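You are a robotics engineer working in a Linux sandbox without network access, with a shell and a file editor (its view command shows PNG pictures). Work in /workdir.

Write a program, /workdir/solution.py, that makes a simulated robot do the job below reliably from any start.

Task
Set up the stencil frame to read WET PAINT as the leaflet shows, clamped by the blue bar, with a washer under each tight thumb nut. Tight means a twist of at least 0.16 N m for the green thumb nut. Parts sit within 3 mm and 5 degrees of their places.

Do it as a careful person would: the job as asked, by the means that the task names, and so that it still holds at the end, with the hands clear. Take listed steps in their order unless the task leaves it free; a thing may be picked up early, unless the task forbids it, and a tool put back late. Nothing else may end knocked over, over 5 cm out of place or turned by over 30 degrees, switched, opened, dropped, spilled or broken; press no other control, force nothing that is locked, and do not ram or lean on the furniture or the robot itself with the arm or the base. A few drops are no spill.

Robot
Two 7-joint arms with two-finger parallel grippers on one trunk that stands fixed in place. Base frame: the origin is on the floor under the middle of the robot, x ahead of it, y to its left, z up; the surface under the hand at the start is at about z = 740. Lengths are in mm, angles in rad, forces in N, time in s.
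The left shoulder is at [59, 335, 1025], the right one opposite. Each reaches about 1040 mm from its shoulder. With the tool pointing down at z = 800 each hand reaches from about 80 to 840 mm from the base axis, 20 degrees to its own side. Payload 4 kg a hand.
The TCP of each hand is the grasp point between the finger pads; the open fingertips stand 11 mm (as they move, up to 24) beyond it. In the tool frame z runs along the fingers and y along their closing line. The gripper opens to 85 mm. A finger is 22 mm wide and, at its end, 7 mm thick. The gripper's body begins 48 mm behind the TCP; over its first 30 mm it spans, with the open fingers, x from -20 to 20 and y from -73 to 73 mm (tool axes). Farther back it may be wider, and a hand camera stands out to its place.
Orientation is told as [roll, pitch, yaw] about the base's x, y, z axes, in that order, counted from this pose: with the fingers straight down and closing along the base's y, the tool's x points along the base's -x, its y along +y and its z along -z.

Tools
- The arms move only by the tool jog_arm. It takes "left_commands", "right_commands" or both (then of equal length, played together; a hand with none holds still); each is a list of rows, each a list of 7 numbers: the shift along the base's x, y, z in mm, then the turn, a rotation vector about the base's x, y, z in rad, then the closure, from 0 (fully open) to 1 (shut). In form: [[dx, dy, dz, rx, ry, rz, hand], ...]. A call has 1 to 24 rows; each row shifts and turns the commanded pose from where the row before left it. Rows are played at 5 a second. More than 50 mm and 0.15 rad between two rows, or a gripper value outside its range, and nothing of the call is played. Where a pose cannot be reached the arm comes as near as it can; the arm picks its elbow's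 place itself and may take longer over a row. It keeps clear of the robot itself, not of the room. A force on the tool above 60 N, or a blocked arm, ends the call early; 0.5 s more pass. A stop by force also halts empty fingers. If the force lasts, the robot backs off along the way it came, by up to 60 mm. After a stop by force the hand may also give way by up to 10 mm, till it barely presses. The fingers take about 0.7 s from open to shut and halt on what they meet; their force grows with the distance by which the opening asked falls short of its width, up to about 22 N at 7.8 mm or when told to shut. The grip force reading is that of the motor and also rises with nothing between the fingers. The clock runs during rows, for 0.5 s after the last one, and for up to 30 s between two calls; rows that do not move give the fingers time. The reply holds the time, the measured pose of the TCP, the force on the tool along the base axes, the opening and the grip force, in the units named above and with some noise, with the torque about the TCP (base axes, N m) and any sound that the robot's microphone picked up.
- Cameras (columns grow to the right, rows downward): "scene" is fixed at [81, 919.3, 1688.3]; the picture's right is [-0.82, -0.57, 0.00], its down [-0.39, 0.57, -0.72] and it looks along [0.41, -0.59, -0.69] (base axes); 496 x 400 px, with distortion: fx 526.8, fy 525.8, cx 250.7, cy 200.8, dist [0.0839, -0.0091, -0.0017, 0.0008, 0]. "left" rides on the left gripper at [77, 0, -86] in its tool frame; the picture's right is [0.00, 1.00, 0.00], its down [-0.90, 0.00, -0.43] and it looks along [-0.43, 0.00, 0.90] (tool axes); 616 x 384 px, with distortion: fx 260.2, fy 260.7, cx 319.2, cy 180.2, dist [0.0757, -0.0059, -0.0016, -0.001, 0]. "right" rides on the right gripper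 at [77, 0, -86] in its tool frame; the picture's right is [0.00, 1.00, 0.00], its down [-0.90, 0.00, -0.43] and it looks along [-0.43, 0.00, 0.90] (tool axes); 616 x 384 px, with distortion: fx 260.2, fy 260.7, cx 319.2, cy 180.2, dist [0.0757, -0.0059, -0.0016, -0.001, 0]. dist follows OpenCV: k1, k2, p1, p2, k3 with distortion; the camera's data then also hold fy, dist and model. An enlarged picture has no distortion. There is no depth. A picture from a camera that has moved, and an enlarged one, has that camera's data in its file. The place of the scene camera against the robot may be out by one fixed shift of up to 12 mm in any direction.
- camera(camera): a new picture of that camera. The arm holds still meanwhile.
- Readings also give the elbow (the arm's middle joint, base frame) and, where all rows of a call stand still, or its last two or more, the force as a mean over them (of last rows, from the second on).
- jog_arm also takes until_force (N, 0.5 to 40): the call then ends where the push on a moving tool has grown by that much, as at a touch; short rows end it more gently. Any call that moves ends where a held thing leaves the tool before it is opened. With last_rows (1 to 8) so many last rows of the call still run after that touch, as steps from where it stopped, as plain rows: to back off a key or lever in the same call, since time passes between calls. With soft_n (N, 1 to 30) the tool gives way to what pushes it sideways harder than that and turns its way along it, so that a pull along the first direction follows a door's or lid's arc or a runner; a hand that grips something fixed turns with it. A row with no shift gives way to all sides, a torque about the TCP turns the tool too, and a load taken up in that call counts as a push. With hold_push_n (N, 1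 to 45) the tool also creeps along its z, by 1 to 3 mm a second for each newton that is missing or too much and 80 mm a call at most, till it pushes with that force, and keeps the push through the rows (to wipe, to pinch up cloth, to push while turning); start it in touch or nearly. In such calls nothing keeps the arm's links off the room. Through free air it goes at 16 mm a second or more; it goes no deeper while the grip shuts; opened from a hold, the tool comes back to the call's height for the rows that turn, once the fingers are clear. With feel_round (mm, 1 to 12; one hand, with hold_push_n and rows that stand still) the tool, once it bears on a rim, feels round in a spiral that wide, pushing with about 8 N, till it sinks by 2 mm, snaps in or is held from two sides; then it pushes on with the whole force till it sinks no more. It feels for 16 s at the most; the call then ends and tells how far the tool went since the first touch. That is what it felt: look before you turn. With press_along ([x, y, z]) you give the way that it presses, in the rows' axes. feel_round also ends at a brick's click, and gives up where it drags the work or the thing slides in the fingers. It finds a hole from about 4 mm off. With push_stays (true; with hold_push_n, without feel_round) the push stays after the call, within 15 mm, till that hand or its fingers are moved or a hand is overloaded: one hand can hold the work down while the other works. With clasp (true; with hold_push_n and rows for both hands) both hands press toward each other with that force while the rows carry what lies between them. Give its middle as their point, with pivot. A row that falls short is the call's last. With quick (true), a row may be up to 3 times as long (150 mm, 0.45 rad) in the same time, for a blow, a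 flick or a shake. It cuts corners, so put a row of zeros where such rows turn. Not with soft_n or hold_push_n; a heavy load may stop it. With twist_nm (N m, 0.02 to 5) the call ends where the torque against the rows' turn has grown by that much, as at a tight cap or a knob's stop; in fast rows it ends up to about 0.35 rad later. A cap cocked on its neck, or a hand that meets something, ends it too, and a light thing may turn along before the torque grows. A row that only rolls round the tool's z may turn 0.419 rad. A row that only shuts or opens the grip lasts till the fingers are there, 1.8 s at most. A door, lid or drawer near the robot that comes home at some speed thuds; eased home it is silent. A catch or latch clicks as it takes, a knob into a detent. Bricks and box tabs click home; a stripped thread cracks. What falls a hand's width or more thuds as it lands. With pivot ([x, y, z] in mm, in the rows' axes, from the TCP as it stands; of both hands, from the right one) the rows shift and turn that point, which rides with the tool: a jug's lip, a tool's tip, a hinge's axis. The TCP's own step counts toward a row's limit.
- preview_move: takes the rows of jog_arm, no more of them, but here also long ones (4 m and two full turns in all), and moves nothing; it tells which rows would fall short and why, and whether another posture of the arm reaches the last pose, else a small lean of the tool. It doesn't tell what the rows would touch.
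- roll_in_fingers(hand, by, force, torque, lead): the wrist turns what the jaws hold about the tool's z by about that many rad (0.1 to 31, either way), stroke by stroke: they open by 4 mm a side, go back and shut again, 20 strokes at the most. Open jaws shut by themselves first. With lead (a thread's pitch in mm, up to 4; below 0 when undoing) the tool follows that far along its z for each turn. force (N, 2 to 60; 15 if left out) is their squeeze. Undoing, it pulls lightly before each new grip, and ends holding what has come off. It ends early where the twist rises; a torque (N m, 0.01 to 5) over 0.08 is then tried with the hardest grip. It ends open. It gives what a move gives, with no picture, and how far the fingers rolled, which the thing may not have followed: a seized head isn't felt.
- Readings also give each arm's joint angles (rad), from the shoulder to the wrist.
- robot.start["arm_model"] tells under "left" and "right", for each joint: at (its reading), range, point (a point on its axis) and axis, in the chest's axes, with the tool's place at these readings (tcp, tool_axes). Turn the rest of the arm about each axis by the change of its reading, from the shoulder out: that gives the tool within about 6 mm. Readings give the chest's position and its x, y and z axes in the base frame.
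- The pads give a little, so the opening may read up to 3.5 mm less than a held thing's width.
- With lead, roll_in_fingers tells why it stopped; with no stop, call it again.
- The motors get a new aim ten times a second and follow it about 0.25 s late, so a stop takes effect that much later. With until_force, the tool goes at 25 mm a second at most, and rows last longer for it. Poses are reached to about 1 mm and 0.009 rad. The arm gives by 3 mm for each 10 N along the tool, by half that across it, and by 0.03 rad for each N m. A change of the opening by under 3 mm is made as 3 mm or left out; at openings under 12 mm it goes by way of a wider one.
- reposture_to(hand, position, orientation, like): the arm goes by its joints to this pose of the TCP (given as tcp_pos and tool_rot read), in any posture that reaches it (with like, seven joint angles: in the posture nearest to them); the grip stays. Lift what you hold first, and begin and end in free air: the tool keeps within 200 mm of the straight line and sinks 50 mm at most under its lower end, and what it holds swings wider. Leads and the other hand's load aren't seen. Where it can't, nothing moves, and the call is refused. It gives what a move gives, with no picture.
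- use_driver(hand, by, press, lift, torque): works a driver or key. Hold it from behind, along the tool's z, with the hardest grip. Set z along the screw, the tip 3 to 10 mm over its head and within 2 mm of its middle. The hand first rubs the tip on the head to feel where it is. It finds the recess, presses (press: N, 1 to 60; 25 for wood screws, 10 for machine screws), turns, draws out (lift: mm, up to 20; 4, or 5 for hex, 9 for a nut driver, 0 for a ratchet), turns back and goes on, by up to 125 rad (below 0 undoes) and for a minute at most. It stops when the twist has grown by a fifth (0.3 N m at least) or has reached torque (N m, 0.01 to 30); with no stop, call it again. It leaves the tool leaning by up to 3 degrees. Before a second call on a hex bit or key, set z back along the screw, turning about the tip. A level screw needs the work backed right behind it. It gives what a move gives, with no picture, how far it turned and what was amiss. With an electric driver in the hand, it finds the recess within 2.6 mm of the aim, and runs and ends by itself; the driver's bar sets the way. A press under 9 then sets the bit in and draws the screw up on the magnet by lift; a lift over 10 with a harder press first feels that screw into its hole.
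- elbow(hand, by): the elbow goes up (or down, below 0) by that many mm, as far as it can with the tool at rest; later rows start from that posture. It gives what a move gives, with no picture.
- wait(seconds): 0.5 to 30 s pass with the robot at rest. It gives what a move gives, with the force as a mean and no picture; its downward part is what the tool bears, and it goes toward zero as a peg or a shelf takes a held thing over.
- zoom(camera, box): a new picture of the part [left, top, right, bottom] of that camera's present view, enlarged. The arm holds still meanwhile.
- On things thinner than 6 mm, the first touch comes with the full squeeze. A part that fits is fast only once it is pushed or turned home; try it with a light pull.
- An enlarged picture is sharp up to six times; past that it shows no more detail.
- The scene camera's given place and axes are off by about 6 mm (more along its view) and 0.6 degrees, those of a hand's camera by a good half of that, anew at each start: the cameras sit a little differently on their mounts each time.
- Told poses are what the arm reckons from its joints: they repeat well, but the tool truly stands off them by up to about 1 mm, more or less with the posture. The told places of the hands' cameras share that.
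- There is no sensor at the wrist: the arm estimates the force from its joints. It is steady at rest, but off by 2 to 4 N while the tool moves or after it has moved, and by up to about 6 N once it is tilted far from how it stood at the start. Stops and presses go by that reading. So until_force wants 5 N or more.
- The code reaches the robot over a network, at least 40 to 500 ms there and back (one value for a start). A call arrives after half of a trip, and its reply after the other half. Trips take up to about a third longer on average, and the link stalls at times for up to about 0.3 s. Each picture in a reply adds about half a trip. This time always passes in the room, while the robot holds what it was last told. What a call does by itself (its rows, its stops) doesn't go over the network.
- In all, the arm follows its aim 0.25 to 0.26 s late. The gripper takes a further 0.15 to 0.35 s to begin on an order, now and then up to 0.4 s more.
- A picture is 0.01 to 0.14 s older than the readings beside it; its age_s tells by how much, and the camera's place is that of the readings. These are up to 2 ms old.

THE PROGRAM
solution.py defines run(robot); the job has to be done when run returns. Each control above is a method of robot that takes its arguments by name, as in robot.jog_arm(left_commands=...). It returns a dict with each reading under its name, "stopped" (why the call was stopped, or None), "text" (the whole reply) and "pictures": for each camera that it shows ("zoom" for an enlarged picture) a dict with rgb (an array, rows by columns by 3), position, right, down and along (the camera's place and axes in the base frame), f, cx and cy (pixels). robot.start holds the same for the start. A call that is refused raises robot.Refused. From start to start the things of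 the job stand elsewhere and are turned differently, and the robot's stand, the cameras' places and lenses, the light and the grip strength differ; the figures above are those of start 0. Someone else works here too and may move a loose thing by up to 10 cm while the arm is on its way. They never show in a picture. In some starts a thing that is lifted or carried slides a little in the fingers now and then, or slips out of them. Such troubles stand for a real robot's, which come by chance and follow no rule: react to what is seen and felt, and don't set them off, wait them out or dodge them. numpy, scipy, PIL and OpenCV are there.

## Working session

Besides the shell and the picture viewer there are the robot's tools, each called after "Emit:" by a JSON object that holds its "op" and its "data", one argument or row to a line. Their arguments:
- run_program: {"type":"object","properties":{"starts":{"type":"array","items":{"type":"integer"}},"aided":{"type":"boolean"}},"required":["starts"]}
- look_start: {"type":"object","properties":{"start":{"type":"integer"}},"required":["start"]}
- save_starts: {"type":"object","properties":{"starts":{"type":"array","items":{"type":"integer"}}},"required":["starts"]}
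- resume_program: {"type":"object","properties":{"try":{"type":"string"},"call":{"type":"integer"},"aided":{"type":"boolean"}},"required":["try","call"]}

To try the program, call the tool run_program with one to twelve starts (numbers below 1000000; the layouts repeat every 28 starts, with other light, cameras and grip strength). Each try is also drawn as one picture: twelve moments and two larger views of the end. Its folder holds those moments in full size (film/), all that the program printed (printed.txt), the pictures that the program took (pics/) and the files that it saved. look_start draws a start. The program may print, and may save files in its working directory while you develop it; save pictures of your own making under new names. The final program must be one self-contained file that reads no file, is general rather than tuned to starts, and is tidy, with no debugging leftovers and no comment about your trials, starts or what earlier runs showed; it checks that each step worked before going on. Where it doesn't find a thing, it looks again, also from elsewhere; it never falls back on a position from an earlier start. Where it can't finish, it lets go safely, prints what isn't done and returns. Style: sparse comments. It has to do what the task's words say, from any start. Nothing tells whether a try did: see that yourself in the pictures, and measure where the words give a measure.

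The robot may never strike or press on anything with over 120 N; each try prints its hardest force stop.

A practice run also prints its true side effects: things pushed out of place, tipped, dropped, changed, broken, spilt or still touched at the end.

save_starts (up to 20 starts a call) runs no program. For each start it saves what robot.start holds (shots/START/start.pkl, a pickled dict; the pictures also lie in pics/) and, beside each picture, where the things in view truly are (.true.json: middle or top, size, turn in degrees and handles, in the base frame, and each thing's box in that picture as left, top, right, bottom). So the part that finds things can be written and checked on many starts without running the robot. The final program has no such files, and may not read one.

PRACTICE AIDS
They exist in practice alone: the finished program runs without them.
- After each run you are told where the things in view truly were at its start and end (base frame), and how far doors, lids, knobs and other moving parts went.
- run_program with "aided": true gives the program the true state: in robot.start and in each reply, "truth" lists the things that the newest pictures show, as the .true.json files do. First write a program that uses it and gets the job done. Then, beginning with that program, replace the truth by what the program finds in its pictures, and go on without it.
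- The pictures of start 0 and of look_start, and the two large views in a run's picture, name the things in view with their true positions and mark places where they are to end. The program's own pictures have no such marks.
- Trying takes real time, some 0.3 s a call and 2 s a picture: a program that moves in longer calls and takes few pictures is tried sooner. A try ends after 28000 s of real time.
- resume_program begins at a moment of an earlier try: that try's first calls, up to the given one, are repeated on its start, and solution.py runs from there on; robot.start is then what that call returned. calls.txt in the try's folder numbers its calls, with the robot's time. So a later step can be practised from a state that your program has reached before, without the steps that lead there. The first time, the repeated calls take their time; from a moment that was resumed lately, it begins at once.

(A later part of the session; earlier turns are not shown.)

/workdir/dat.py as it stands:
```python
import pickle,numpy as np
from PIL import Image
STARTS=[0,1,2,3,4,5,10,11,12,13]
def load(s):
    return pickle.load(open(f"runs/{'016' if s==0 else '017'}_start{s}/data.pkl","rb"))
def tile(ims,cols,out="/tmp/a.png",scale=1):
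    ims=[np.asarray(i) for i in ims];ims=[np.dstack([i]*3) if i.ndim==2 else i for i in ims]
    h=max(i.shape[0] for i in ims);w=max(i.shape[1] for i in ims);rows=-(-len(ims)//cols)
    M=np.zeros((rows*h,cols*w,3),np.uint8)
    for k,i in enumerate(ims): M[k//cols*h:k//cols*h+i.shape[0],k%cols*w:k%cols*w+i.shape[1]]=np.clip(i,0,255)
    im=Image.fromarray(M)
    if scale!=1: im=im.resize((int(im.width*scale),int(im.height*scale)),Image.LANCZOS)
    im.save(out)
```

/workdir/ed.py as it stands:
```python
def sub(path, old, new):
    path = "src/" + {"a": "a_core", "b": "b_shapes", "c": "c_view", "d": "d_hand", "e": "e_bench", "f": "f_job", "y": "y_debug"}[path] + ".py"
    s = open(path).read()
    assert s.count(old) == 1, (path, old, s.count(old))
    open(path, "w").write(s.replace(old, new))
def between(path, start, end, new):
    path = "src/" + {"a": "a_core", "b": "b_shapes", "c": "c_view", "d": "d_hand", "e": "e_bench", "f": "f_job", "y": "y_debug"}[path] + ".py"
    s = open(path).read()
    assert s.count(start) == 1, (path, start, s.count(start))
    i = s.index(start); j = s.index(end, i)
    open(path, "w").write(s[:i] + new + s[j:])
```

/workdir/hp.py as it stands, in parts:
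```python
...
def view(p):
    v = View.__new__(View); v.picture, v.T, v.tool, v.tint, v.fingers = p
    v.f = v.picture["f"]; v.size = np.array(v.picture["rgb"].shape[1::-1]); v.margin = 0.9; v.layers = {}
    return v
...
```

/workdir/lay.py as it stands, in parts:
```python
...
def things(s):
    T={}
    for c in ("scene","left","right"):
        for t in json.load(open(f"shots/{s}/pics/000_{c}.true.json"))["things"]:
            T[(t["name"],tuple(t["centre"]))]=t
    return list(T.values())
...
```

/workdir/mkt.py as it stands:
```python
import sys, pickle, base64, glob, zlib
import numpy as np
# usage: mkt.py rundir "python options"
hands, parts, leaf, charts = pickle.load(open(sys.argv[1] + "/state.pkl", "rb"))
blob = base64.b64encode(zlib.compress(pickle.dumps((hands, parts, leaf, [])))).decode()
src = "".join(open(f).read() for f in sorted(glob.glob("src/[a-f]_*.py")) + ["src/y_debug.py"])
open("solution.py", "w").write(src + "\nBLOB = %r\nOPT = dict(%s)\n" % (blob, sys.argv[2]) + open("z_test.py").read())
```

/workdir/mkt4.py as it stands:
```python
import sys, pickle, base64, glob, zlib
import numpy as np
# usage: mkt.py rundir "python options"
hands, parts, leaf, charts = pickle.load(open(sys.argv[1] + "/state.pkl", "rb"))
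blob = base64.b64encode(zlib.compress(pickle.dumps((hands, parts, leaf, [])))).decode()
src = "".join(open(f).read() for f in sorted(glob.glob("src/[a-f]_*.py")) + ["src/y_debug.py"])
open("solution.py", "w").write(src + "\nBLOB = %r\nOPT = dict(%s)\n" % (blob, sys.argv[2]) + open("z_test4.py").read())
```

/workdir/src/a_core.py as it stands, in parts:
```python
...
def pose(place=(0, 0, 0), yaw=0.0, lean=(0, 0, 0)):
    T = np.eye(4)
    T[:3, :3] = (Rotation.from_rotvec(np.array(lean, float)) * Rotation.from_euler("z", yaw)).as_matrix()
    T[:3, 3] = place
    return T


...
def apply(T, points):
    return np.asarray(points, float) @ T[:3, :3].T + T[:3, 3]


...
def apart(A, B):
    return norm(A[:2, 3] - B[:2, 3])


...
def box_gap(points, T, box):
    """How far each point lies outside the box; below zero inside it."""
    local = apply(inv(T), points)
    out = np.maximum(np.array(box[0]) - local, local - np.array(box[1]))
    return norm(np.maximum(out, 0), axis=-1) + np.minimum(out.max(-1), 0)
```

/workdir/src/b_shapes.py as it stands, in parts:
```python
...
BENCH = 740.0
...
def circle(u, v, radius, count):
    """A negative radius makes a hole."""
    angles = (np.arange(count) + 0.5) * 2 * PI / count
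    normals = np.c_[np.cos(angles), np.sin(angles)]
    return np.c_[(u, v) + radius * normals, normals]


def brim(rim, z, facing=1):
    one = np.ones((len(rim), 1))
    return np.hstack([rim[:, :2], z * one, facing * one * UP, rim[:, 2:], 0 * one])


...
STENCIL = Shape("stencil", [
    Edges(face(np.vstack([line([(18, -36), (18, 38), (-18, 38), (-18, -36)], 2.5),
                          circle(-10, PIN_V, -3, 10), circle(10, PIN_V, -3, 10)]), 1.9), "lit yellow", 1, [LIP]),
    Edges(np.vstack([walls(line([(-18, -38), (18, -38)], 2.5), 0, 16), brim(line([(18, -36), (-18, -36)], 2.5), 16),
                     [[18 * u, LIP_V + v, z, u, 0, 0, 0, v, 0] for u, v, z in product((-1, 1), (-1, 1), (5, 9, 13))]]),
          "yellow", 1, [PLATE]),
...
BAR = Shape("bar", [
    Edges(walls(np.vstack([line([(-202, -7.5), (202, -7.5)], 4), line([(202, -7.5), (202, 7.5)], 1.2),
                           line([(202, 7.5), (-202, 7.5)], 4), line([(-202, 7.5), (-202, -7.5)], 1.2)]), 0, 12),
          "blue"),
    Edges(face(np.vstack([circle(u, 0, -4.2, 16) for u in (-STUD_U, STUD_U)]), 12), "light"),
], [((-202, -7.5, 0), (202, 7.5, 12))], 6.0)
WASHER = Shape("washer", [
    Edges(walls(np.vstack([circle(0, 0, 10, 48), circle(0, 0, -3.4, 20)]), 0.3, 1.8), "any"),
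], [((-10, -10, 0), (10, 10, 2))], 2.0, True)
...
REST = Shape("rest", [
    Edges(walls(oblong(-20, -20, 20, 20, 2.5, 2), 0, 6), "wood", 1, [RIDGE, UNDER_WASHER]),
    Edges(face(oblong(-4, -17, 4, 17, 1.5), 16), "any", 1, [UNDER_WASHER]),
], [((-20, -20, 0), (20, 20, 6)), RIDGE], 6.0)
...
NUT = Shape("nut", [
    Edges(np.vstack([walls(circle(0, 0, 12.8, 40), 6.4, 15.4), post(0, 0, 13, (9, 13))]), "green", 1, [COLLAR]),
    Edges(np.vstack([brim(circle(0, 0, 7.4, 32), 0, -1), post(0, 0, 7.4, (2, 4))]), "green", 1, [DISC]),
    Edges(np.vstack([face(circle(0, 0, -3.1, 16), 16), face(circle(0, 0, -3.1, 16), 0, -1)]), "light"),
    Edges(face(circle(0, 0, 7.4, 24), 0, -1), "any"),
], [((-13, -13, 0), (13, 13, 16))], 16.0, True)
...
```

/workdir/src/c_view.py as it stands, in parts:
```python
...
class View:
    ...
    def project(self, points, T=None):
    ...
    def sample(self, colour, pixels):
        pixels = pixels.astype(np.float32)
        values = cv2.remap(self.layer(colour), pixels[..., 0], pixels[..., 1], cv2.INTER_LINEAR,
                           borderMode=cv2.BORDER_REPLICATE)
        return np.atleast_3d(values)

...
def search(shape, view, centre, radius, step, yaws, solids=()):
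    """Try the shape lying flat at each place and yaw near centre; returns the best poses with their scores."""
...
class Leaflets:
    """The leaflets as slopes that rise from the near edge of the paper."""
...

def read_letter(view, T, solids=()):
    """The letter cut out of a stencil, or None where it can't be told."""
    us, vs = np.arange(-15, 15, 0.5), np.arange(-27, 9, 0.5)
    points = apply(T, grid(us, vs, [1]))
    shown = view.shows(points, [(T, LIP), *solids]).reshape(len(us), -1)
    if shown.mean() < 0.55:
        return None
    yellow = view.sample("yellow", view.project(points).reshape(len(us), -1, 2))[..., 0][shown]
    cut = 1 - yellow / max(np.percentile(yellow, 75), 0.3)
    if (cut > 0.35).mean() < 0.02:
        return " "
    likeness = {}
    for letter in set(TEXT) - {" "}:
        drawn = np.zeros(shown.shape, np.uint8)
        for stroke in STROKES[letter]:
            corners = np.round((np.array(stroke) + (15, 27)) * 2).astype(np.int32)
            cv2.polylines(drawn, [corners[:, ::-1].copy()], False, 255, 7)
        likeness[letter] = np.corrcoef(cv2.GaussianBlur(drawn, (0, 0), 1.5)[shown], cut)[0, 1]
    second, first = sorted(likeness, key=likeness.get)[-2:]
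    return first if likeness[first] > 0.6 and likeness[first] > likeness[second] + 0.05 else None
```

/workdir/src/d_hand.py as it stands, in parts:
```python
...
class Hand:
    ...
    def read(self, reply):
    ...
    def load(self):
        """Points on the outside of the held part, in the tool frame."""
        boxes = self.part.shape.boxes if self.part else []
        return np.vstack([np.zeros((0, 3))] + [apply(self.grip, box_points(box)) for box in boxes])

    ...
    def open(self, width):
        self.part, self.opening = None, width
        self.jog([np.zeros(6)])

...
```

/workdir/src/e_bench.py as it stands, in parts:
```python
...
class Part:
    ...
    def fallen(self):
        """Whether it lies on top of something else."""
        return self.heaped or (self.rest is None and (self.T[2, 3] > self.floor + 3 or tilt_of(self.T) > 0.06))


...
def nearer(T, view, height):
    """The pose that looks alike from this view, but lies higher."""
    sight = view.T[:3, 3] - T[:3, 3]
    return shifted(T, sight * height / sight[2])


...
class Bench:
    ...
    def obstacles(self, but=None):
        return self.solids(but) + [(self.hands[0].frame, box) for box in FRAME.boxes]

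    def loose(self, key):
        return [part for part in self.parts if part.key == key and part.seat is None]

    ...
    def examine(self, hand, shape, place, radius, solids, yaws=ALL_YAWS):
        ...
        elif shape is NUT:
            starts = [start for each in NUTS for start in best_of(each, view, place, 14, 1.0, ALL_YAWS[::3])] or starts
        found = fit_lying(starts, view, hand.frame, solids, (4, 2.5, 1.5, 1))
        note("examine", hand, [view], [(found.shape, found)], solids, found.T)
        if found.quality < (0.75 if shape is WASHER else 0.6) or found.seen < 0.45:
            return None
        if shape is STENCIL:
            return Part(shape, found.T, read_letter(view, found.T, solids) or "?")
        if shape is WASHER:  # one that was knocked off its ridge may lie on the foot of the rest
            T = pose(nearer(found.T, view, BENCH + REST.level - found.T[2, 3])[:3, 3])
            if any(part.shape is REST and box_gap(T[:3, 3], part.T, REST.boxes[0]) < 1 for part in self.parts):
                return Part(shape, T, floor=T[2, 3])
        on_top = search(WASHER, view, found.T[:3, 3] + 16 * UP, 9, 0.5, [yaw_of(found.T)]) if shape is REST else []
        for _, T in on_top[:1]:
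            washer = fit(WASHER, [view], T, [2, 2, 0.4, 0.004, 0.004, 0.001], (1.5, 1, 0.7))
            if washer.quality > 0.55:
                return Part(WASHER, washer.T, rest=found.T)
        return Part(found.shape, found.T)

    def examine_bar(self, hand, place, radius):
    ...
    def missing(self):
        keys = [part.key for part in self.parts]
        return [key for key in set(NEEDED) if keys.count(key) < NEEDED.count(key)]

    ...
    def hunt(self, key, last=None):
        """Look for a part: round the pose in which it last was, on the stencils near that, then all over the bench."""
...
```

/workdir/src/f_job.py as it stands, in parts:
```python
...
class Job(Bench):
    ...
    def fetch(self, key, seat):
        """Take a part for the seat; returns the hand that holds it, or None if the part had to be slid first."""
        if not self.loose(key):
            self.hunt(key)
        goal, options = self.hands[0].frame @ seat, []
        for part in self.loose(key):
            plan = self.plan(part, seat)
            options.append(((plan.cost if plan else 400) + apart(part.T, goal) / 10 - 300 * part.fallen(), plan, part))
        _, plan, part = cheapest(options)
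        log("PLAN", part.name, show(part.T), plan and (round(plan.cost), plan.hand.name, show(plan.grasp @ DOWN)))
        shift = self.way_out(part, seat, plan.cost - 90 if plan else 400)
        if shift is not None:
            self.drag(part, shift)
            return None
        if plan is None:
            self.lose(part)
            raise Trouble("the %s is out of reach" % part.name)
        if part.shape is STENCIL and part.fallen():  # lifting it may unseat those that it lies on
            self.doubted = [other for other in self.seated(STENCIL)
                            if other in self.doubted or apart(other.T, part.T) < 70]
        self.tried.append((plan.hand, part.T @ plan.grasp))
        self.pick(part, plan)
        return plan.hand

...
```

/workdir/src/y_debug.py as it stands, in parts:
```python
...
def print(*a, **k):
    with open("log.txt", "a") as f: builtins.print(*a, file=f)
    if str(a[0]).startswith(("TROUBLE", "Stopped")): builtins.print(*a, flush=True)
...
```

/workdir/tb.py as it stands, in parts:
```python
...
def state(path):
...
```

```bash
cd /workdir && python - <<'E'
import pickle, numpy as np
res = pickle.load(open("/tmp/wa.pkl","rb"))
print(len(res))
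for it,q,z,col,b,im in sorted(res,key=lambda r:-max(r[3]))[:45]:
    print(it, "q%.2f z%.1f"%(q,z-740), np.round(col,2), "%.2f"%b)
print()
for it,q,z,col,b,im in sorted(res,key=lambda r:r[4])[:12]:
    print(it, "q%.2f z%.1f"%(q,z-740), np.round(col,2), "%.2f"%b)
E
```

```text
126
('runs/061_start59', 7, 'rest', 0.89) q0.28 z16.1 [0.94 0.44 0.   0.  ] 1.02
('runs/061_start59', 5, 'rest', 0.86) q0.71 z16.0 [0.94 0.47 0.   0.  ] 0.93
('runs/045_start16', 167, 'rest', 0.96) q0.35 z16.1 [0.92 0.4  0.   0.  ] 1.10
('runs/039_start9', 16, 'rest', 0.86) q0.43 z16.0 [0.92 0.34 0.   0.  ] 1.03
('runs/039_start9', 37, 'rest', 0.86) q0.35 z15.8 [0.89 0.38 0.   0.  ] 0.93
('runs/061_start59', 14, 'rest', 0.84) q0.35 z16.2 [0.87 0.36 0.   0.  ] 1.07
('runs/040_start9', 26, 'rest', 0.91) q0.31 z15.8 [0.77 0.34 0.   0.  ] 1.22
('runs/039_start9', 2, 'rest', 0.84) q0.35 z16.0 [0.75 0.34 0.   0.  ] 1.22
('runs/040_start9', 22, 'rest', 0.91) q0.40 z16.2 [0.74 0.33 0.   0.  ] 1.21
('runs/045_start15', 16, 'rest', 0.84) q0.62 z16.1 [0.73 0.31 0.   0.  ] 0.84
('runs/061_start59', 1, 'rest', 0.84) q0.55 z16.5 [0.66 0.29 0.   0.  ] 1.08
('runs/061_start59', 3, 'rest', 0.86) q0.29 z16.0 [0.63 0.23 0.   0.  ] 1.29
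('runs/045_start14', 9, 'rest', 0.91) q0.99 z16.1 [0.38 0.   0.   0.  ] 1.99
('runs/046_start43', 10, 'rest', 0.85) q1.00 z15.9 [0.36 0.01 0.   0.  ] 1.59
('runs/046_start43', 18, 'rest', 0.82) q0.96 z16.2 [0.35 0.   0.   0.  ] 1.52
('runs/039_start9', 31, 'rest', 0.62) q0.81 z16.0 [0.34 0.05 0.   0.  ] 0.72
('runs/045_start14', 154, 'rest', 0.94) q1.00 z16.2 [0.34 0.   0.   0.  ] 1.17
('runs/046_start56', 12, 'rest', 0.86) q0.93 z16.2 [0.34 0.   0.   0.  ] 1.28
('runs/046_start36', 20, 'rest', 0.84) q0.94 z16.0 [0.34 0.   0.   0.  ] 1.29
('runs/046_start56', 9, 'rest', 0.93) q0.99 z16.1 [0.33 0.   0.   0.  ] 1.63
('runs/044_start11', 11, 'rest', 0.96) q1.00 z15.9 [0.33 0.   0.   0.  ] 1.27
('runs/046_start34', 9, 'rest', 0.8) q0.99 z16.2 [0.33 0.02 0.   0.  ] 2.09
('runs/044_start8', 11, 'rest', 0.9) q1.00 z16.3 [0.33 0.01 0.   0.  ] 1.75
('runs/045_start20', 10, 'rest', 0.85) q0.94 z16.3 [0.33 0.01 0.   0.  ] 1.82
('runs/046_start44', 10, 'rest', 0.93) q1.00 z16.2 [0.32 0.   0.   0.  ] 1.53
('runs/046_start41', 158, 'rest', 0.92) q1.00 z15.6 [0.32 0.   0.01 0.  ] 1.10
('runs/045_start19', 140, 'rest', 0.94) q1.00 z16.4 [0.32 0.   0.   0.  ] 1.30
('runs/039_start9', 4, 'washer', 0.96) q0.96 z0.6 [0.32 0.   0.   0.  ] 1.73
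('runs/044_start8', 20, 'rest', 0.9) q0.94 z15.8 [0.32 0.   0.   0.  ] 1.31
('runs/046_start46', 10, 'rest', 0.96) q0.99 z16.4 [0.32 0.01 0.   0.  ] 1.79
('runs/061_start59', 28, 'washer', 0.97) q0.97 z41.3 [0.32 0.04 0.   0.  ] 1.84
('runs/061_start59', 19, 'washer', 0.81) q0.81 z35.1 [0.31 0.04 0.   0.  ] 1.92
('runs/046_start42', 9, 'rest', 0.9) q0.94 z15.9 [0.31 0.   0.   0.  ] 2.09
('runs/046_start45', 9, 'rest', 0.85) q1.00 z16.4 [0.31 0.   0.   0.  ] 2.03
('runs/046_start41', 149, 'rest', 0.94) q1.00 z16.0 [0.31 0.   0.03 0.  ] 1.18
('runs/046_start47', 9, 'rest', 1.0) q0.99 z16.3 [0.31 0.01 0.   0.  ] 1.54
('runs/046_start46', 139, 'rest', 0.94) q1.00 z15.9 [0.31 0.02 0.   0.  ] 1.24
('runs/044_start11', 15, 'rest', 0.8) q0.93 z16.1 [0.31 0.   0.   0.  ] 1.26
('runs/045_start19', 9, 'rest', 0.96) q1.00 z16.4 [0.31 0.01 0.   0.  ] 1.52
('runs/045_start15', 10, 'rest', 0.88) q0.99 z15.9 [0.31 0.01 0.   0.  ] 1.55
('runs/044_start11', 147, 'rest', 0.94) q1.00 z15.9 [0.31 0.   0.04 0.  ] 1.20
('runs/046_start44', 18, 'rest', 0.83) q0.96 z16.0 [0.31 0.   0.   0.  ] 1.30
('runs/046_start34', 158, 'rest', 0.94) q1.00 z16.1 [0.31 0.   0.03 0.  ] 1.34
('runs/046_start48', 10, 'rest', 0.88) q0.97 z16.2 [0.31 0.   0.   0.  ] 1.81
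('runs/039_start9', 3, 'washer', 0.99) q0.99 z0.2 [0.3 0.  0.  0. ] 1.63

('runs/039_start9', 31, 'rest', 0.62) q0.81 z16.0 [0.34 0.05 0.   0.  ] 0.72
('runs/045_start15', 16, 'rest', 0.84) q0.62 z16.1 [0.73 0.31 0.   0.  ] 0.84
('runs/061_start59', 5, 'rest', 0.86) q0.71 z16.0 [0.94 0.47 0.   0.  ] 0.93
('runs/039_start9', 37, 'rest', 0.86) q0.35 z15.8 [0.89 0.38 0.   0.  ] 0.93
('runs/039_start9', 15, 'rest', 0.92) q1.00 z16.3 [0.21 0.   0.01 0.  ] 0.95
('runs/045_start16', 137, 'rest', 0.96) q1.00 z16.0 [0.24 0.02 0.   0.  ] 0.97
('runs/046_start56', 150, 'rest', 1.0) q1.00 z16.5 [0.12 0.   0.08 0.  ] 0.98
('runs/046_start56', 141, 'rest', 0.92) q1.00 z15.8 [0.25 0.   0.01 0.  ] 0.98
('runs/040_start9', 12, 'rest', 0.93) q1.00 z16.3 [0.21 0.   0.01 0.  ] 0.98
('runs/044_start13', 150, 'rest', 0.96) q1.00 z15.7 [0.23 0.   0.1  0.  ] 0.99
('runs/046_start42', 151, 'rest', 0.94) q1.00 z16.2 [0.26 0.   0.07 0.  ] 1.00
('runs/045_start17', 141, 'rest', 0.94) q1.00 z16.5 [0.24 0.   0.   0.  ] 1.00
```

```bash
cd /workdir && python - <<'E'
from ed import *
sub("c", '''def read_letter(view, T, solids=()):''', '''def looks_steel(view, T):
    """Whether the face of a washer in this pose is neither coloured nor black."""
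    pixels = view.project(apply(T, brim(circle(0, 0, 6.8, 24), 2)[:, :3]))[None]
    colours = [view.sample(name, pixels).mean() for name in ("wood", "yellow", "blue", "green")]
    return max(colours) < 0.5 and view.sample("total", pixels).mean() > 110


def read_letter(view, T, solids=()):''')
between("e", '''        if shape is WASHER:  # one that was knocked''', '''        on_top = search(WASHER''', '''        if shape is WASHER:
            return self.bare_washer(view, found.T) if looks_steel(view, found.T) else None
''')
sub("e", '''            if washer.quality > 0.55:
                return Part(WASHER, washer.T, rest=found.T)
        return Part(found.shape, found.T)
''', '''            if washer.quality > (0.55 if looks_steel(view, washer.T) else 0.8):
                return Part(WASHER, washer.T, rest=found.T)
        return Part(found.shape, found.T)

    def bare_washer(self, view, T):
        """A washer that is off its ridge: on the foot of a rest, on the bench, or on one of this job's things."""
        foot = pose(nearer(T, view, BENCH + REST.level - T[2, 3])[:3, 3])
        if any(part.shape is REST and box_gap(foot[:3, 3], part.T, REST.boxes[0]) < 1 for part in self.parts):
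            return Part(WASHER, foot, floor=foot[2, 3])
        washer, borne = Part(WASHER, T), any(box_gap(T[:3, 3], *solid) < 15 for solid in self.obstacles())
        return washer if borne or not washer.fallen() else None
''')
between("f", '''        if not self.loose(key):
            self.hunt(key)''', '''        log("PLAN"''', '''        if key in self.missing():
            self.hunt(key)
        goal = self.hands[0].frame @ seat
        part = min(self.loose(key), key=lambda each: apart(each.T, goal) - 1000 * each.fallen())
        plan = self.plan(part, seat)
''')
E
grep -n "def fetch" -A28 src/f_job.py
```

```text
526:    def fetch(self, key, seat):
527-        """Take a part for the seat; returns the hand that holds it, or None if the part had to be slid first."""
528-        if key in self.missing():
529-            self.hunt(key)
530-        goal = self.hands[0].frame @ seat
531-        part = min(self.loose(key), key=lambda each: apart(each.T, goal) - 1000 * each.fallen())
532-        plan = self.plan(part, seat)
533-        log("PLAN", part.name, show(part.T), plan and (round(plan.cost), plan.hand.name, show(plan.grasp @ DOWN)))
534-        shift = self.way_out(part, seat, plan.cost - 90 if plan else 400)
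535-        if shift is not None:
536-            self.drag(part, shift)
537-            return None
538-        if plan is None:
539-            self.lose(part)
540-            raise Trouble("the %s is out of reach" % part.name)
541-        if part.shape is STENCIL and part.fallen():  # lifting it may unseat those that it lies on
542-            self.doubted = [other for other in self.seated(STENCIL)
543-                            if other in self.doubted or apart(other.T, part.T) < 70]
544-        self.tried.append((plan.hand, part.T @ plan.grasp))
545-        self.pick(part, plan)
546-        return plan.hand
547-
548-    def place(self, count):
549-        """Work on the first open seat; True once so many seats are filled."""
550-        for key, seat in self.open_steps(count)[:1]:
551-            hand = next((each for each in self.hands if each.part), None) or self.fetch(key, seat)
552-            ready = hand and hand.part.key == key and not hand.part.tipped
553-            option = ready and self.seat_for(hand, hand.part.shape, hand.grip, seat)
554-            if option:
```

```bash
cd /workdir && cat hp.py | head -40; cat off.py | head -60; ls runs/*/state.pkl | wc -l
```

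```text
from tb import *
CASES = [c for f in sorted(glob.glob("runs/*/heap.pkl")) for c in pickle.load(open(f, "rb"))]
def view(p):
    v = View.__new__(View); v.picture, v.T, v.tool, v.tint, v.fingers = p
    v.f = v.picture["f"]; v.size = np.array(v.picture["rgb"].shape[1::-1]); v.margin = 0.9; v.layers = {}
    return v
def known(c):
    out = []
    for name, T, key, rest, seat in c["known"]:
        p = Part(SH[name], T, key if name == "stencil" else None, rest); p.seat = seat; out.append(p)
    return out
def sheet(ims, n, path="/tmp/a.jpg"):
    ims = list(ims)
    while len(ims) % n: ims.append(ims[0] * 0)
    cv2.imwrite(path, np.vstack([np.hstack(ims[i:i + n]) for i in range(0, len(ims), n)])[..., ::-1], [cv2.IMWRITE_JPEG_QUALITY, 90])
if __name__ == "__main__":
    ims = []
    for k, c in enumerate(CASES):
        im = cv2.resize(c["views"][k % 3][2][0]["rgb"], (480, 300), interpolation=cv2.INTER_AREA).copy()
        cv2.putText(im, "%d %s tilt %d" % (k, c["key"], c["truth"]["tilt"]), (5, 22), 0, 0.7, (255, 0, 0), 2); ims.append(im)
    sheet(ims, 4); print(c["views"][0][2][0]["rgb"].shape, c["views"][0][2][0]["f"])
from dat import *
import time
for f in ("a_core","b_shapes","c_view"): exec(open(f"src/{f}.py").read())
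class H:
    def __init__(s): s.width=0;s.mount=np.eye(4);s.tint=np.ones(3);s.calibrated=False
def tint(p):
    m=np.median(p["rgb"][:200,100:520].reshape(-1,3),0);return m/m.mean()
def draw(view,items,solids=(),k=1):
    im=cv2.resize(view.picture["rgb"],None,fx=k,fy=k,interpolation=cv2.INTER_CUBIC)
    for shape,T in items:
        for e in shape.edges:
            P=view.outline(e,T)[0];P=P[view.shows(P,solids)]
            for x,y in (view.project(P)+.5)*k-.5: im[int(round(y)),int(round(x))]=(255,0,0);
    return im
def truthT(t,z=BENCH): return pose((*t["centre"][:2],z),np.radians(t["yaw"]))
def show(T): return "(%.1f %.1f %.1f yaw %.2f tilt %.2f)"%(*T[:3,3],np.degrees(yaw_of(T)),np.degrees(tilt_of(T)))
import pickle
def note_data(run, n):
    vs, items, solids = pickle.load(open("runs/%s/n%03d.pkl" % (run, n), "rb"))
    views = []
    for picture, T, tl, tn, fingers in vs:
        h = H(); h.calibrated = True; h.tint = tn
        v = View(picture, h); v.T, v.tool, v.fingers = T, tl, fingers
        views.append(v)
    return views, items, solids
def arrows(view, shape, T, solids=(), k=6, box=None, reach=1.5):
    im = cv2.resize(view.picture["rgb"], None, fx=k, fy=k, interpolation=cv2.INTER_CUBIC)
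    for e in shape.edges:
        rows, _ = view.trace(e, T, reach, solids)
        for r in rows:
            p = (view.project(apply(T, r[:3])) + .5) * k - .5; q = (r[3:5] + .5) * k - .5
            cv2.circle(im, tuple(int(round(v)) for v in p), 2, (255, 0, 0), -1)
            if r[8]: cv2.circle(im, tuple(int(round(v)) for v in q), 2, (0, 255, 255), -1)
    if box: im = im[box[1] * k:box[3] * k, box[0] * k:box[2] * k]
    return im
52
```

```bash
cd /workdir && cat lay.py | head -60; grep -h "PLAN washer" runs/04[456]*/log.txt runs/04[456]*/printed.txt 2>/dev/null | cut -c1-150
```

```text
import json,glob,pickle,sys
import numpy as np
from PIL import Image, ImageDraw
def things(s):
    T={}
    for c in ("scene","left","right"):
        for t in json.load(open(f"shots/{s}/pics/000_{c}.true.json"))["things"]:
            T[(t["name"],tuple(t["centre"]))]=t
    return list(T.values())
if __name__=="__main__":
  S=range(14)
  M=Image.new("RGB",(4*480,4*280),"white");d=ImageDraw.Draw(M)
  for k,s in enumerate(S):
    ox,oy=(k%4)*480,(k//4)*280
    f=lambda p:(ox+240-(p[1]-100)*0.36,oy+275-(p[0]-250)*0.36)
    d.rectangle([ox,oy,ox+479,oy+279],outline="black");d.text((ox+3,oy+3),str(s),fill="black")
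    d.line([f((250,0)),f((1000,0))],fill="#ddd")
    for x in (400,600,800): d.line([f((x,-500)),f((x,700))],fill="#ddd")
    for t in things(s):
        a=np.radians(t["yaw"]);u=np.array([np.cos(a),np.sin(a)]);v=np.array([-u[1],u[0]]);c=np.array(t["centre"][:2]);w,h=t["size"][0]/2,t["size"][1]/2
        col={"stencil frame":"gray","letter stencil":"orange","blank stencil":"brown","blue clamp bar":"blue","steel washer":"black","green thumb nut":"green"}.get(t["name"],"red")
        P=[c+w*u+h*v,c-w*u+h*v,c-w*u-h*v,c+w*u-h*v]
        d.polygon([f(p) for p in P],outline=col)
        if "stencil" in t["name"]: d.line([f(P[2]),f(P[3])],fill=col,width=3)
    print(s,[(t["name"],t["centre"],t["yaw"],t["size"]) for t in things(s) if t["name"] in("stencil frame","blue clamp bar") or ("stencil" not in t["name"] and "washer" not in t["name"] and "green" not in t["name"])], len([t for t in things(s) if t["name"].endswith("stencil")]))
  M.save("/tmp/lay.png")
PLAN washer (691.0 446.0 755.9 | -0.00 0.07 101.78) (3, 'left', '(0.0 0.0 20.6 | 0.00 0.00 90.00)')
PLAN washer (557.6 -101.1 756.1 | -0.10 0.02 108.99) (5, 'right', '(0.0 0.0 20.6 | 0.00 0.00 90.00)')
PLAN washer (583.1 420.8 756.3 | 0.01 0.00 88.02) (2, 'left', '(0.0 0.0 20.6 | 0.00 0.00 90.00)')
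PLAN washer (577.2 -145.1 756.2 | -0.02 -0.01 115.84) (5, 'right', '(0.0 0.0 20.6 | 0.00 0.00 90.00)')
PLAN washer (619.6 -228.1 756.0 | -0.02 0.09 92.73) (2, 'right', '(0.0 0.0 20.6 | 0.00 0.00 90.00)')
PLAN washer (582.9 347.2 756.1 | 0.01 0.01 99.90) (4, 'left', '(0.0 0.0 20.6 | 0.00 0.00 90.00)')
PLAN washer (597.9 453.5 756.3 | 0.09 -0.01 98.87) (3, 'left', '(0.0 0.0 20.6 | 0.00 0.00 90.00)')
PLAN washer (636.5 -89.4 755.8 | 0.04 0.08 85.68) (6, 'right', '(0.0 0.0 20.6 | 0.00 0.00 -90.00)')
PLAN washer (564.0 445.1 756.1 | 0.04 -0.03 63.27) (2, 'left', '(0.0 0.0 20.6 | 0.00 0.00 -90.00)')
PLAN washer (581.7 -122.9 756.0 | -0.12 0.04 101.97) (5, 'right', '(0.0 0.0 20.6 | 0.00 0.00 90.00)')
PLAN washer (631.6 438.5 755.9 | 0.09 -0.00 63.92) (2, 'left', '(0.0 0.0 20.6 | 0.00 0.00 -90.00)')
PLAN washer (593.1 -77.4 755.5 | -0.00 0.02 102.70) (5, 'right', '(0.0 0.0 20.6 | 0.00 0.00 90.00)')
PLAN washer (640.1 427.6 756.0 | 0.07 -0.02 90.08) (3, 'left', '(0.0 0.0 20.6 | 0.00 0.00 90.00)')
PLAN washer (629.9 -121.7 756.0 | -0.03 -0.02 75.28) (5, 'right', '(0.0 0.0 20.6 | 0.00 0.00 -90.00)')
PLAN washer (547.6 345.4 755.8 | 0.00 0.03 74.16) (2, 'left', '(0.0 0.0 20.6 | 0.00 0.00 90.00)')
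PLAN washer (564.3 -254.0 756.1 | -0.02 -0.06 -75.27) (4, 'right', '(0.0 0.0 20.6 | 0.00 0.00 -90.00)')
PLAN washer (592.2 457.1 756.3 | 0.03 0.04 109.66) (3, 'left', '(0.0 0.0 20.6 | 0.00 0.00 90.00)')
PLAN washer (612.7 -96.2 755.8 | -0.04 -0.02 71.23) (5, 'right', '(0.0 0.0 20.6 | 0.00 0.00 -90.00)')
PLAN washer (636.2 353.5 756.4 | -0.02 -0.01 -68.96) (3, 'left', '(0.0 0.0 20.6 | 0.00 0.00 -90.00)')
PLAN washer (643.1 -204.9 756.2 | -0.02 0.02 93.56) (5, 'right', '(0.0 0.0 20.6 | 0.00 0.00 90.00)')
PLAN washer (578.6 378.4 756.3 | 0.03 -0.06 113.63) (2, 'left', '(0.0 0.0 20.6 | 0.00 0.00 -90.00)')
PLAN washer (599.9 -170.6 756.1 | -0.07 -0.05 -85.61) (5, 'right', '(0.0 0.0 20.6 | 0.00 0.00 -90.00)')
PLAN washer (550.3 369.2 756.2 | 0.01 -0.06 -71.93) (2, 'left', '(0.0 0.0 20.6 | 0.00 0.00 -90.00)')
PLAN washer (599.9 -207.0 755.9 | -0.07 0.05 70.05) (5, 'right', '(0.0 0.0 20.6 | 0.00 0.00 90.00)')
PLAN washer (596.5 453.1 756.1 | 0.05 0.01 98.96) (3, 'left', '(0.0 0.0 20.6 | 0.00 0.00 90.00)')
PLAN washer (637.0 -89.6 756.0 | -0.02 -0.00 85.94) (6, 'right', '(0.0 0.0 20.6 | 0.00 0.00 -90.00)')
PLAN washer (689.3 447.6 755.9 | -0.00 -0.02 101.76) (3, 'left', '(0.0 0.0 20.6 | 0.00 0.00 90.00)')
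PLAN washer (556.9 -98.9 755.9 | -0.11 0.04 -71.07) (5, 'right', '(0.0 0.0 20.6 | 0.00 0.00 -90.00)')
PLAN washer (622.8 -230.2 756.2 | 0.10 -0.10 92.87) (2, 'right', '(0.0 0.0 20.6 | 0.00 0.00 90.00)')
PLAN washer (584.6 346.6 756.1 | 0.01 -0.04 100.05) (4, 'left', '(0.0 0.0 20.6 | 0.00 0.00 90.00)')
PLAN washer (564.6 445.5 755.9 | 0.01 -0.03 63.27) (2, 'left', '(0.0 0.0 20.6 | 0.00 0.00 -90.00)')
PLAN washer (582.6 -122.0 756.1 | -0.07 0.01 101.95) (5, 'right', '(0.0 0.0 20.6 | 0.00 0.00 90.00)')
PLAN washer (630.1 437.7 755.9 | 0.03 0.04 63.89) (2, 'left', '(0.0 0.0 20.6 | 0.00 0.00 -90.00)')
PLAN washer (595.8 -78.1 756.2 | -0.05 0.07 102.52) (5, 'right', '(0.0 0.0 20.6 | 0.00 0.00 90.00)')
PLAN washer (639.8 428.6 756.2 | 0.06 -0.04 90.04) (3, 'left', '(0.0 0.0 20.6 | 0.00 0.00 90.00)')
PLAN washer (629.8 -120.2 756.0 | 0.01 0.05 -104.68) (5, 'right', '(0.0 0.0 20.6 | 0.00 0.00 90.00)')
PLAN washer (548.4 345.1 756.4 | 0.00 -0.04 74.23) (2, 'left', '(0.0 0.0 20.6 | 0.00 0.00 90.00)')
PLAN washer (565.4 -254.3 756.2 | 0.04 -0.06 104.80) (4, 'right', '(0.0 0.0 20.6 | 0.00 0.00 90.00)')
PLAN washer (593.4 455.8 756.4 | 0.06 0.05 109.66) (3, 'left', '(0.0 0.0 20.6 | 0.00 0.00 90.00)')
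PLAN washer (613.3 -98.1 755.9 | 0.00 0.03 71.51) (5, 'right', '(0.0 0.0 20.6 | 0.00 0.00 -90.00)')
PLAN washer (636.2 353.1 756.3 | -0.04 0.03 110.77) (3, 'left', '(0.0 0.0 20.6 | 0.00 0.00 -90.00)')
PLAN washer (641.8 -204.7 756.2 | 0.02 -0.16 93.04) (5, 'right', '(0.0 0.0 20.6 | 0.00 0.00 90.00)')
PLAN washer (577.2 377.8 756.2 | -0.00 0.01 113.35) (2, 'left', '(0.0 0.0 20.6 | 0.00 0.00 -90.00)')
PLAN washer (596.4 -170.9 755.9 | -0.05 -0.02 94.19) (5, 'right', '(0.0 0.0 20.6 | 0.00 0.00 90.00)')
PLAN washer (612.6 422.3 756.1 | 0.05 0.02 81.93) (3, 'left', '(0.0 0.0 20.6 | 0.00 0.00 90.00)')
PLAN washer (497.5 -146.6 756.2 | -0.12 -0.02 90.17) (4, 'right', '(0.0 0.0 20.6 | 0.00 0.00 -90.00)')
```

```bash
cd /workdir && cat > asg.py <<'E'
import glob, pickle, sys
for f in sorted(glob.glob("src/[a-f]_*.py")): exec(open(f).read())
class R: Refused = Exception
SH = {"rest": REST, "stencil": STENCIL, "bar": BAR, "washer": WASHER, "nut": NUT}
for d in sorted(glob.glob("runs/04[456]*/state.pkl")):
    hands, parts, leaf, _ = pickle.load(open(d, "rb"))
    def init(self, robot, name):
        vars(self).update(hands[name == "right"]); self.part = self.view = None; self.robot = robot
    Hand.__init__ = init
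    job = Job(R())
    job.parts = [Part(SH[n], T, key if n == "stencil" else None, rest) for n, T, key, rest in parts if n in SH]
    job.leaflets = Leaflets.__new__(Leaflets); vars(job.leaflets).update(leaf)
    out = []
    for key in ("T", "nut"):
        if key == "nut": job.parts = [p for p in job.parts if p.shape not in (STENCIL, BAR)]
        seats = [s for k, s in job.steps if k == key]
        ps = sorted(job.loose(key), key=lambda p: apart(p.T, job.hands[0].frame @ seats[0]))
        if len(ps) < 2: continue
        c = [[(lambda pl: round(pl.cost) if pl else 400)(job.plan(p, s)) for s in seats] for p in ps]
        dist = [apart(p.T, job.hands[0].frame @ seats[0]) / 10 for p in ps]
        out.append("%s near %d+%d far %d+%d %s" % (key, c[0][0], c[1][1], c[1][0], c[0][1], "DIFF" if c[1][0] + dist[1] < c[0][0] + dist[0] else ""))
    print(d[5:16], " | ".join(out), flush=True)
E
timeout 550 python asg.py
```

```text
044_start11 T near 2+400 far 400+2  | nut near 3+2 far 8+4 
044_start12 T near 6+1 far 13+6  | nut near 2+3 far 7+3 
044_start13 T near 4+122 far -1+7  | nut near 2+4 far 5+14 
044_start8/ T near 2+2 far 39+2  | nut near 4+4 far 6+4 
045_start14 T near 2+1 far 13+1  | nut near 4+3 far 6+5 
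045_start15 T near 2+2 far 123+2  | nut near 3+4 far 21+4 
045_start16 T near 3+8 far 130+2  | nut near 4+3 far 8+4 
045_start17 T near 2+1 far 1+2  | nut near 3+3 far 21+4 
045_start18 T near 1+18 far 20+1  | nut near 3+2 far 8+3 
045_start19 T near 2+2 far 2+2  | nut near 3+2 far 8+11 
045_start20 T near 2+7 far 7+2  | nut near 3+2 far 7+4 
046_start34 T near 1+8 far 9+1  | nut near 3+3 far 8+4 
046_start36 T near 2+2 far 39+2  | nut near 4+4 far 6+4 
046_start39 T near 2+400 far 400+2  | nut near 3+2 far 8+4 
046_start41 T near 5+122 far -1+7  | nut near 2+4 far 5+14 
046_start42 T near 2+1 far 13+1  | nut near 4+3 far 6+5 
046_start43 T near 2+2 far 123+2  | nut near 3+4 far 14+4 
046_start44 T near 3+8 far 130+2  | nut near 4+3 far 8+4 
046_start45 T near 2+1 far 1+2  | nut near 3+3 far 21+4 
046_start46 T near 1+16 far 20+1  | nut near 3+2 far 8+3 
046_start47 T near 2+2 far 2+2  | nut near 3+2 far 8+11 
046_start48 T near 2+7 far 7+2  | nut near 3+2 far 7+4 
046_start56 T near 2+2 far 8+2  | nut near 5+3 far 14+5 
```

```bash
cd /workdir && python - <<'E'
from ed import *
sub("f", '''        if key in self.missing():
            self.hunt(key)
        goal =''', '''        if not self.loose(key) or (key == "washer" and key in self.missing()):  # the far washer is hard to take
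            self.hunt(key)
        goal =''')
E
python mkt4.py runs/060_start59 "done=10, upto=12, drops=[(17,0),(-16,8),(19,-12),(24,0)], tries=22" && python -m py_compile solution.py
```

```text
(no output)
```

Emit:
{"op": "resume_program", "data": {
  "try": "runs/059_start59",
  "call": 393
}}

```text
start 59: the program ran to its end; ended at 1031 s after 310 calls; force stops 0; side effects: none; picture: runs/062_start59/film.png
truly, at the start (base frame, mm): stencil frame middle [613.0, 160.0, 761.0], turned -90.0 degrees; letter stencil middle [739.0, 23.0, 748.0], turned -90.0 degrees; letter stencil middle [730.0, 292.0, 748.0], turned -84.0 degrees; letter stencil middle [598.0, -190.0, 748.0], turned 37.0 degrees; blank stencil middle [729.0, 163.0, 748.0], turned -106.0 degrees; letter stencil middle [685.0, 523.0, 748.0], turned -95.0 degrees; letter stencil middle [748.0, -66.0, 748.0], turned -93.0 degrees; letter stencil middle [741.0, 230.0, 748.0], turned -87.0 degrees; letter stencil middle [769.0, 387.0, 748.0], turned 51.0 degrees; letter stencil middle [719.0, 90.0, 748.0], turned -105.0 degrees; blue clamp bar middle [508.0, 174.0, 746.0], turned -98.0 degrees; steel washer middle [649.0, 465.0, 757.0], turned 90.0 degrees; steel washer middle [725.0, -132.0, 757.0], turned 99.0 degrees; green thumb nut middle [593.0, 465.0, 748.0], turned -179.0 degrees; green thumb nut middle [639.0, -114.0, 748.0], turned 4.0 degrees; orange end disc middle [570.0, -290.0, 745.0], turned 90.0 degrees
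truly, at the end (base frame, mm): stencil frame middle [613.0, 160.0, 761.0], turned -90.0 degrees; letter stencil middle [613.0, 308.0, 759.0], turned -90.0 degrees; letter stencil middle [613.0, 271.0, 759.0], turned -91.0 degrees; letter stencil middle [613.0, 12.0, 759.0], turned -91.0 degrees; blank stencil middle [612.0, 197.0, 759.0], turned -90.0 degrees; letter stencil middle [613.0, 160.0, 759.0], turned -91.0 degrees; letter stencil middle [613.0, 123.0, 759.0], turned -90.0 degrees; letter stencil middle [613.0, 86.0, 759.0], turned -90.0 degrees; letter stencil middle [613.0, 49.0, 759.0], turned -91.0 degrees; letter stencil middle [614.0, 234.0, 759.0], turned -90.0 degrees; blue clamp bar middle [631.0, 160.0, 759.0], turned 90.0 degrees; steel washer middle [618.0, 445.0, 741.0], turned 119.0 degrees; steel washer middle [725.0, -132.0, 757.0], turned 99.0 degrees; green thumb nut middle [593.0, 465.0, 748.0], turned -179.0 degrees; green thumb nut middle [639.0, -114.0, 748.0], turned 4.0 degrees; orange end disc middle [570.0, -290.0, 745.0], turned 90.0 degrees
TROUBLE Trouble the washer isn't as it was
TROUBLE Trouble the fingers missed the washer
TROUBLE DROPPED washer 17 0 (17, 0)
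TROUBLE Trouble the washer has left the fingers
TROUBLE Trouble the washer isn't as it was
TROUBLE Trouble the fingers missed the washer
TROUBLE DROPPED washer -16 8 (-16, 8)
TROUBLE Trouble the washer has left the fingers
TROUBLE DROPPED washer 19 -12 (19, -12)
TROUBLE Trouble the washer has left the fingers
TROUBLE Trouble the fingers missed the washer
TROUBLE Trouble the fingers came down on something beside the washer
TROUBLE Trouble the fingers came down on something beside the washer
TROUBLE Trouble the fingers came down on something beside the washer
TROUBLE Trouble the fingers missed the washer
Stopped the fingers missed the washer
```

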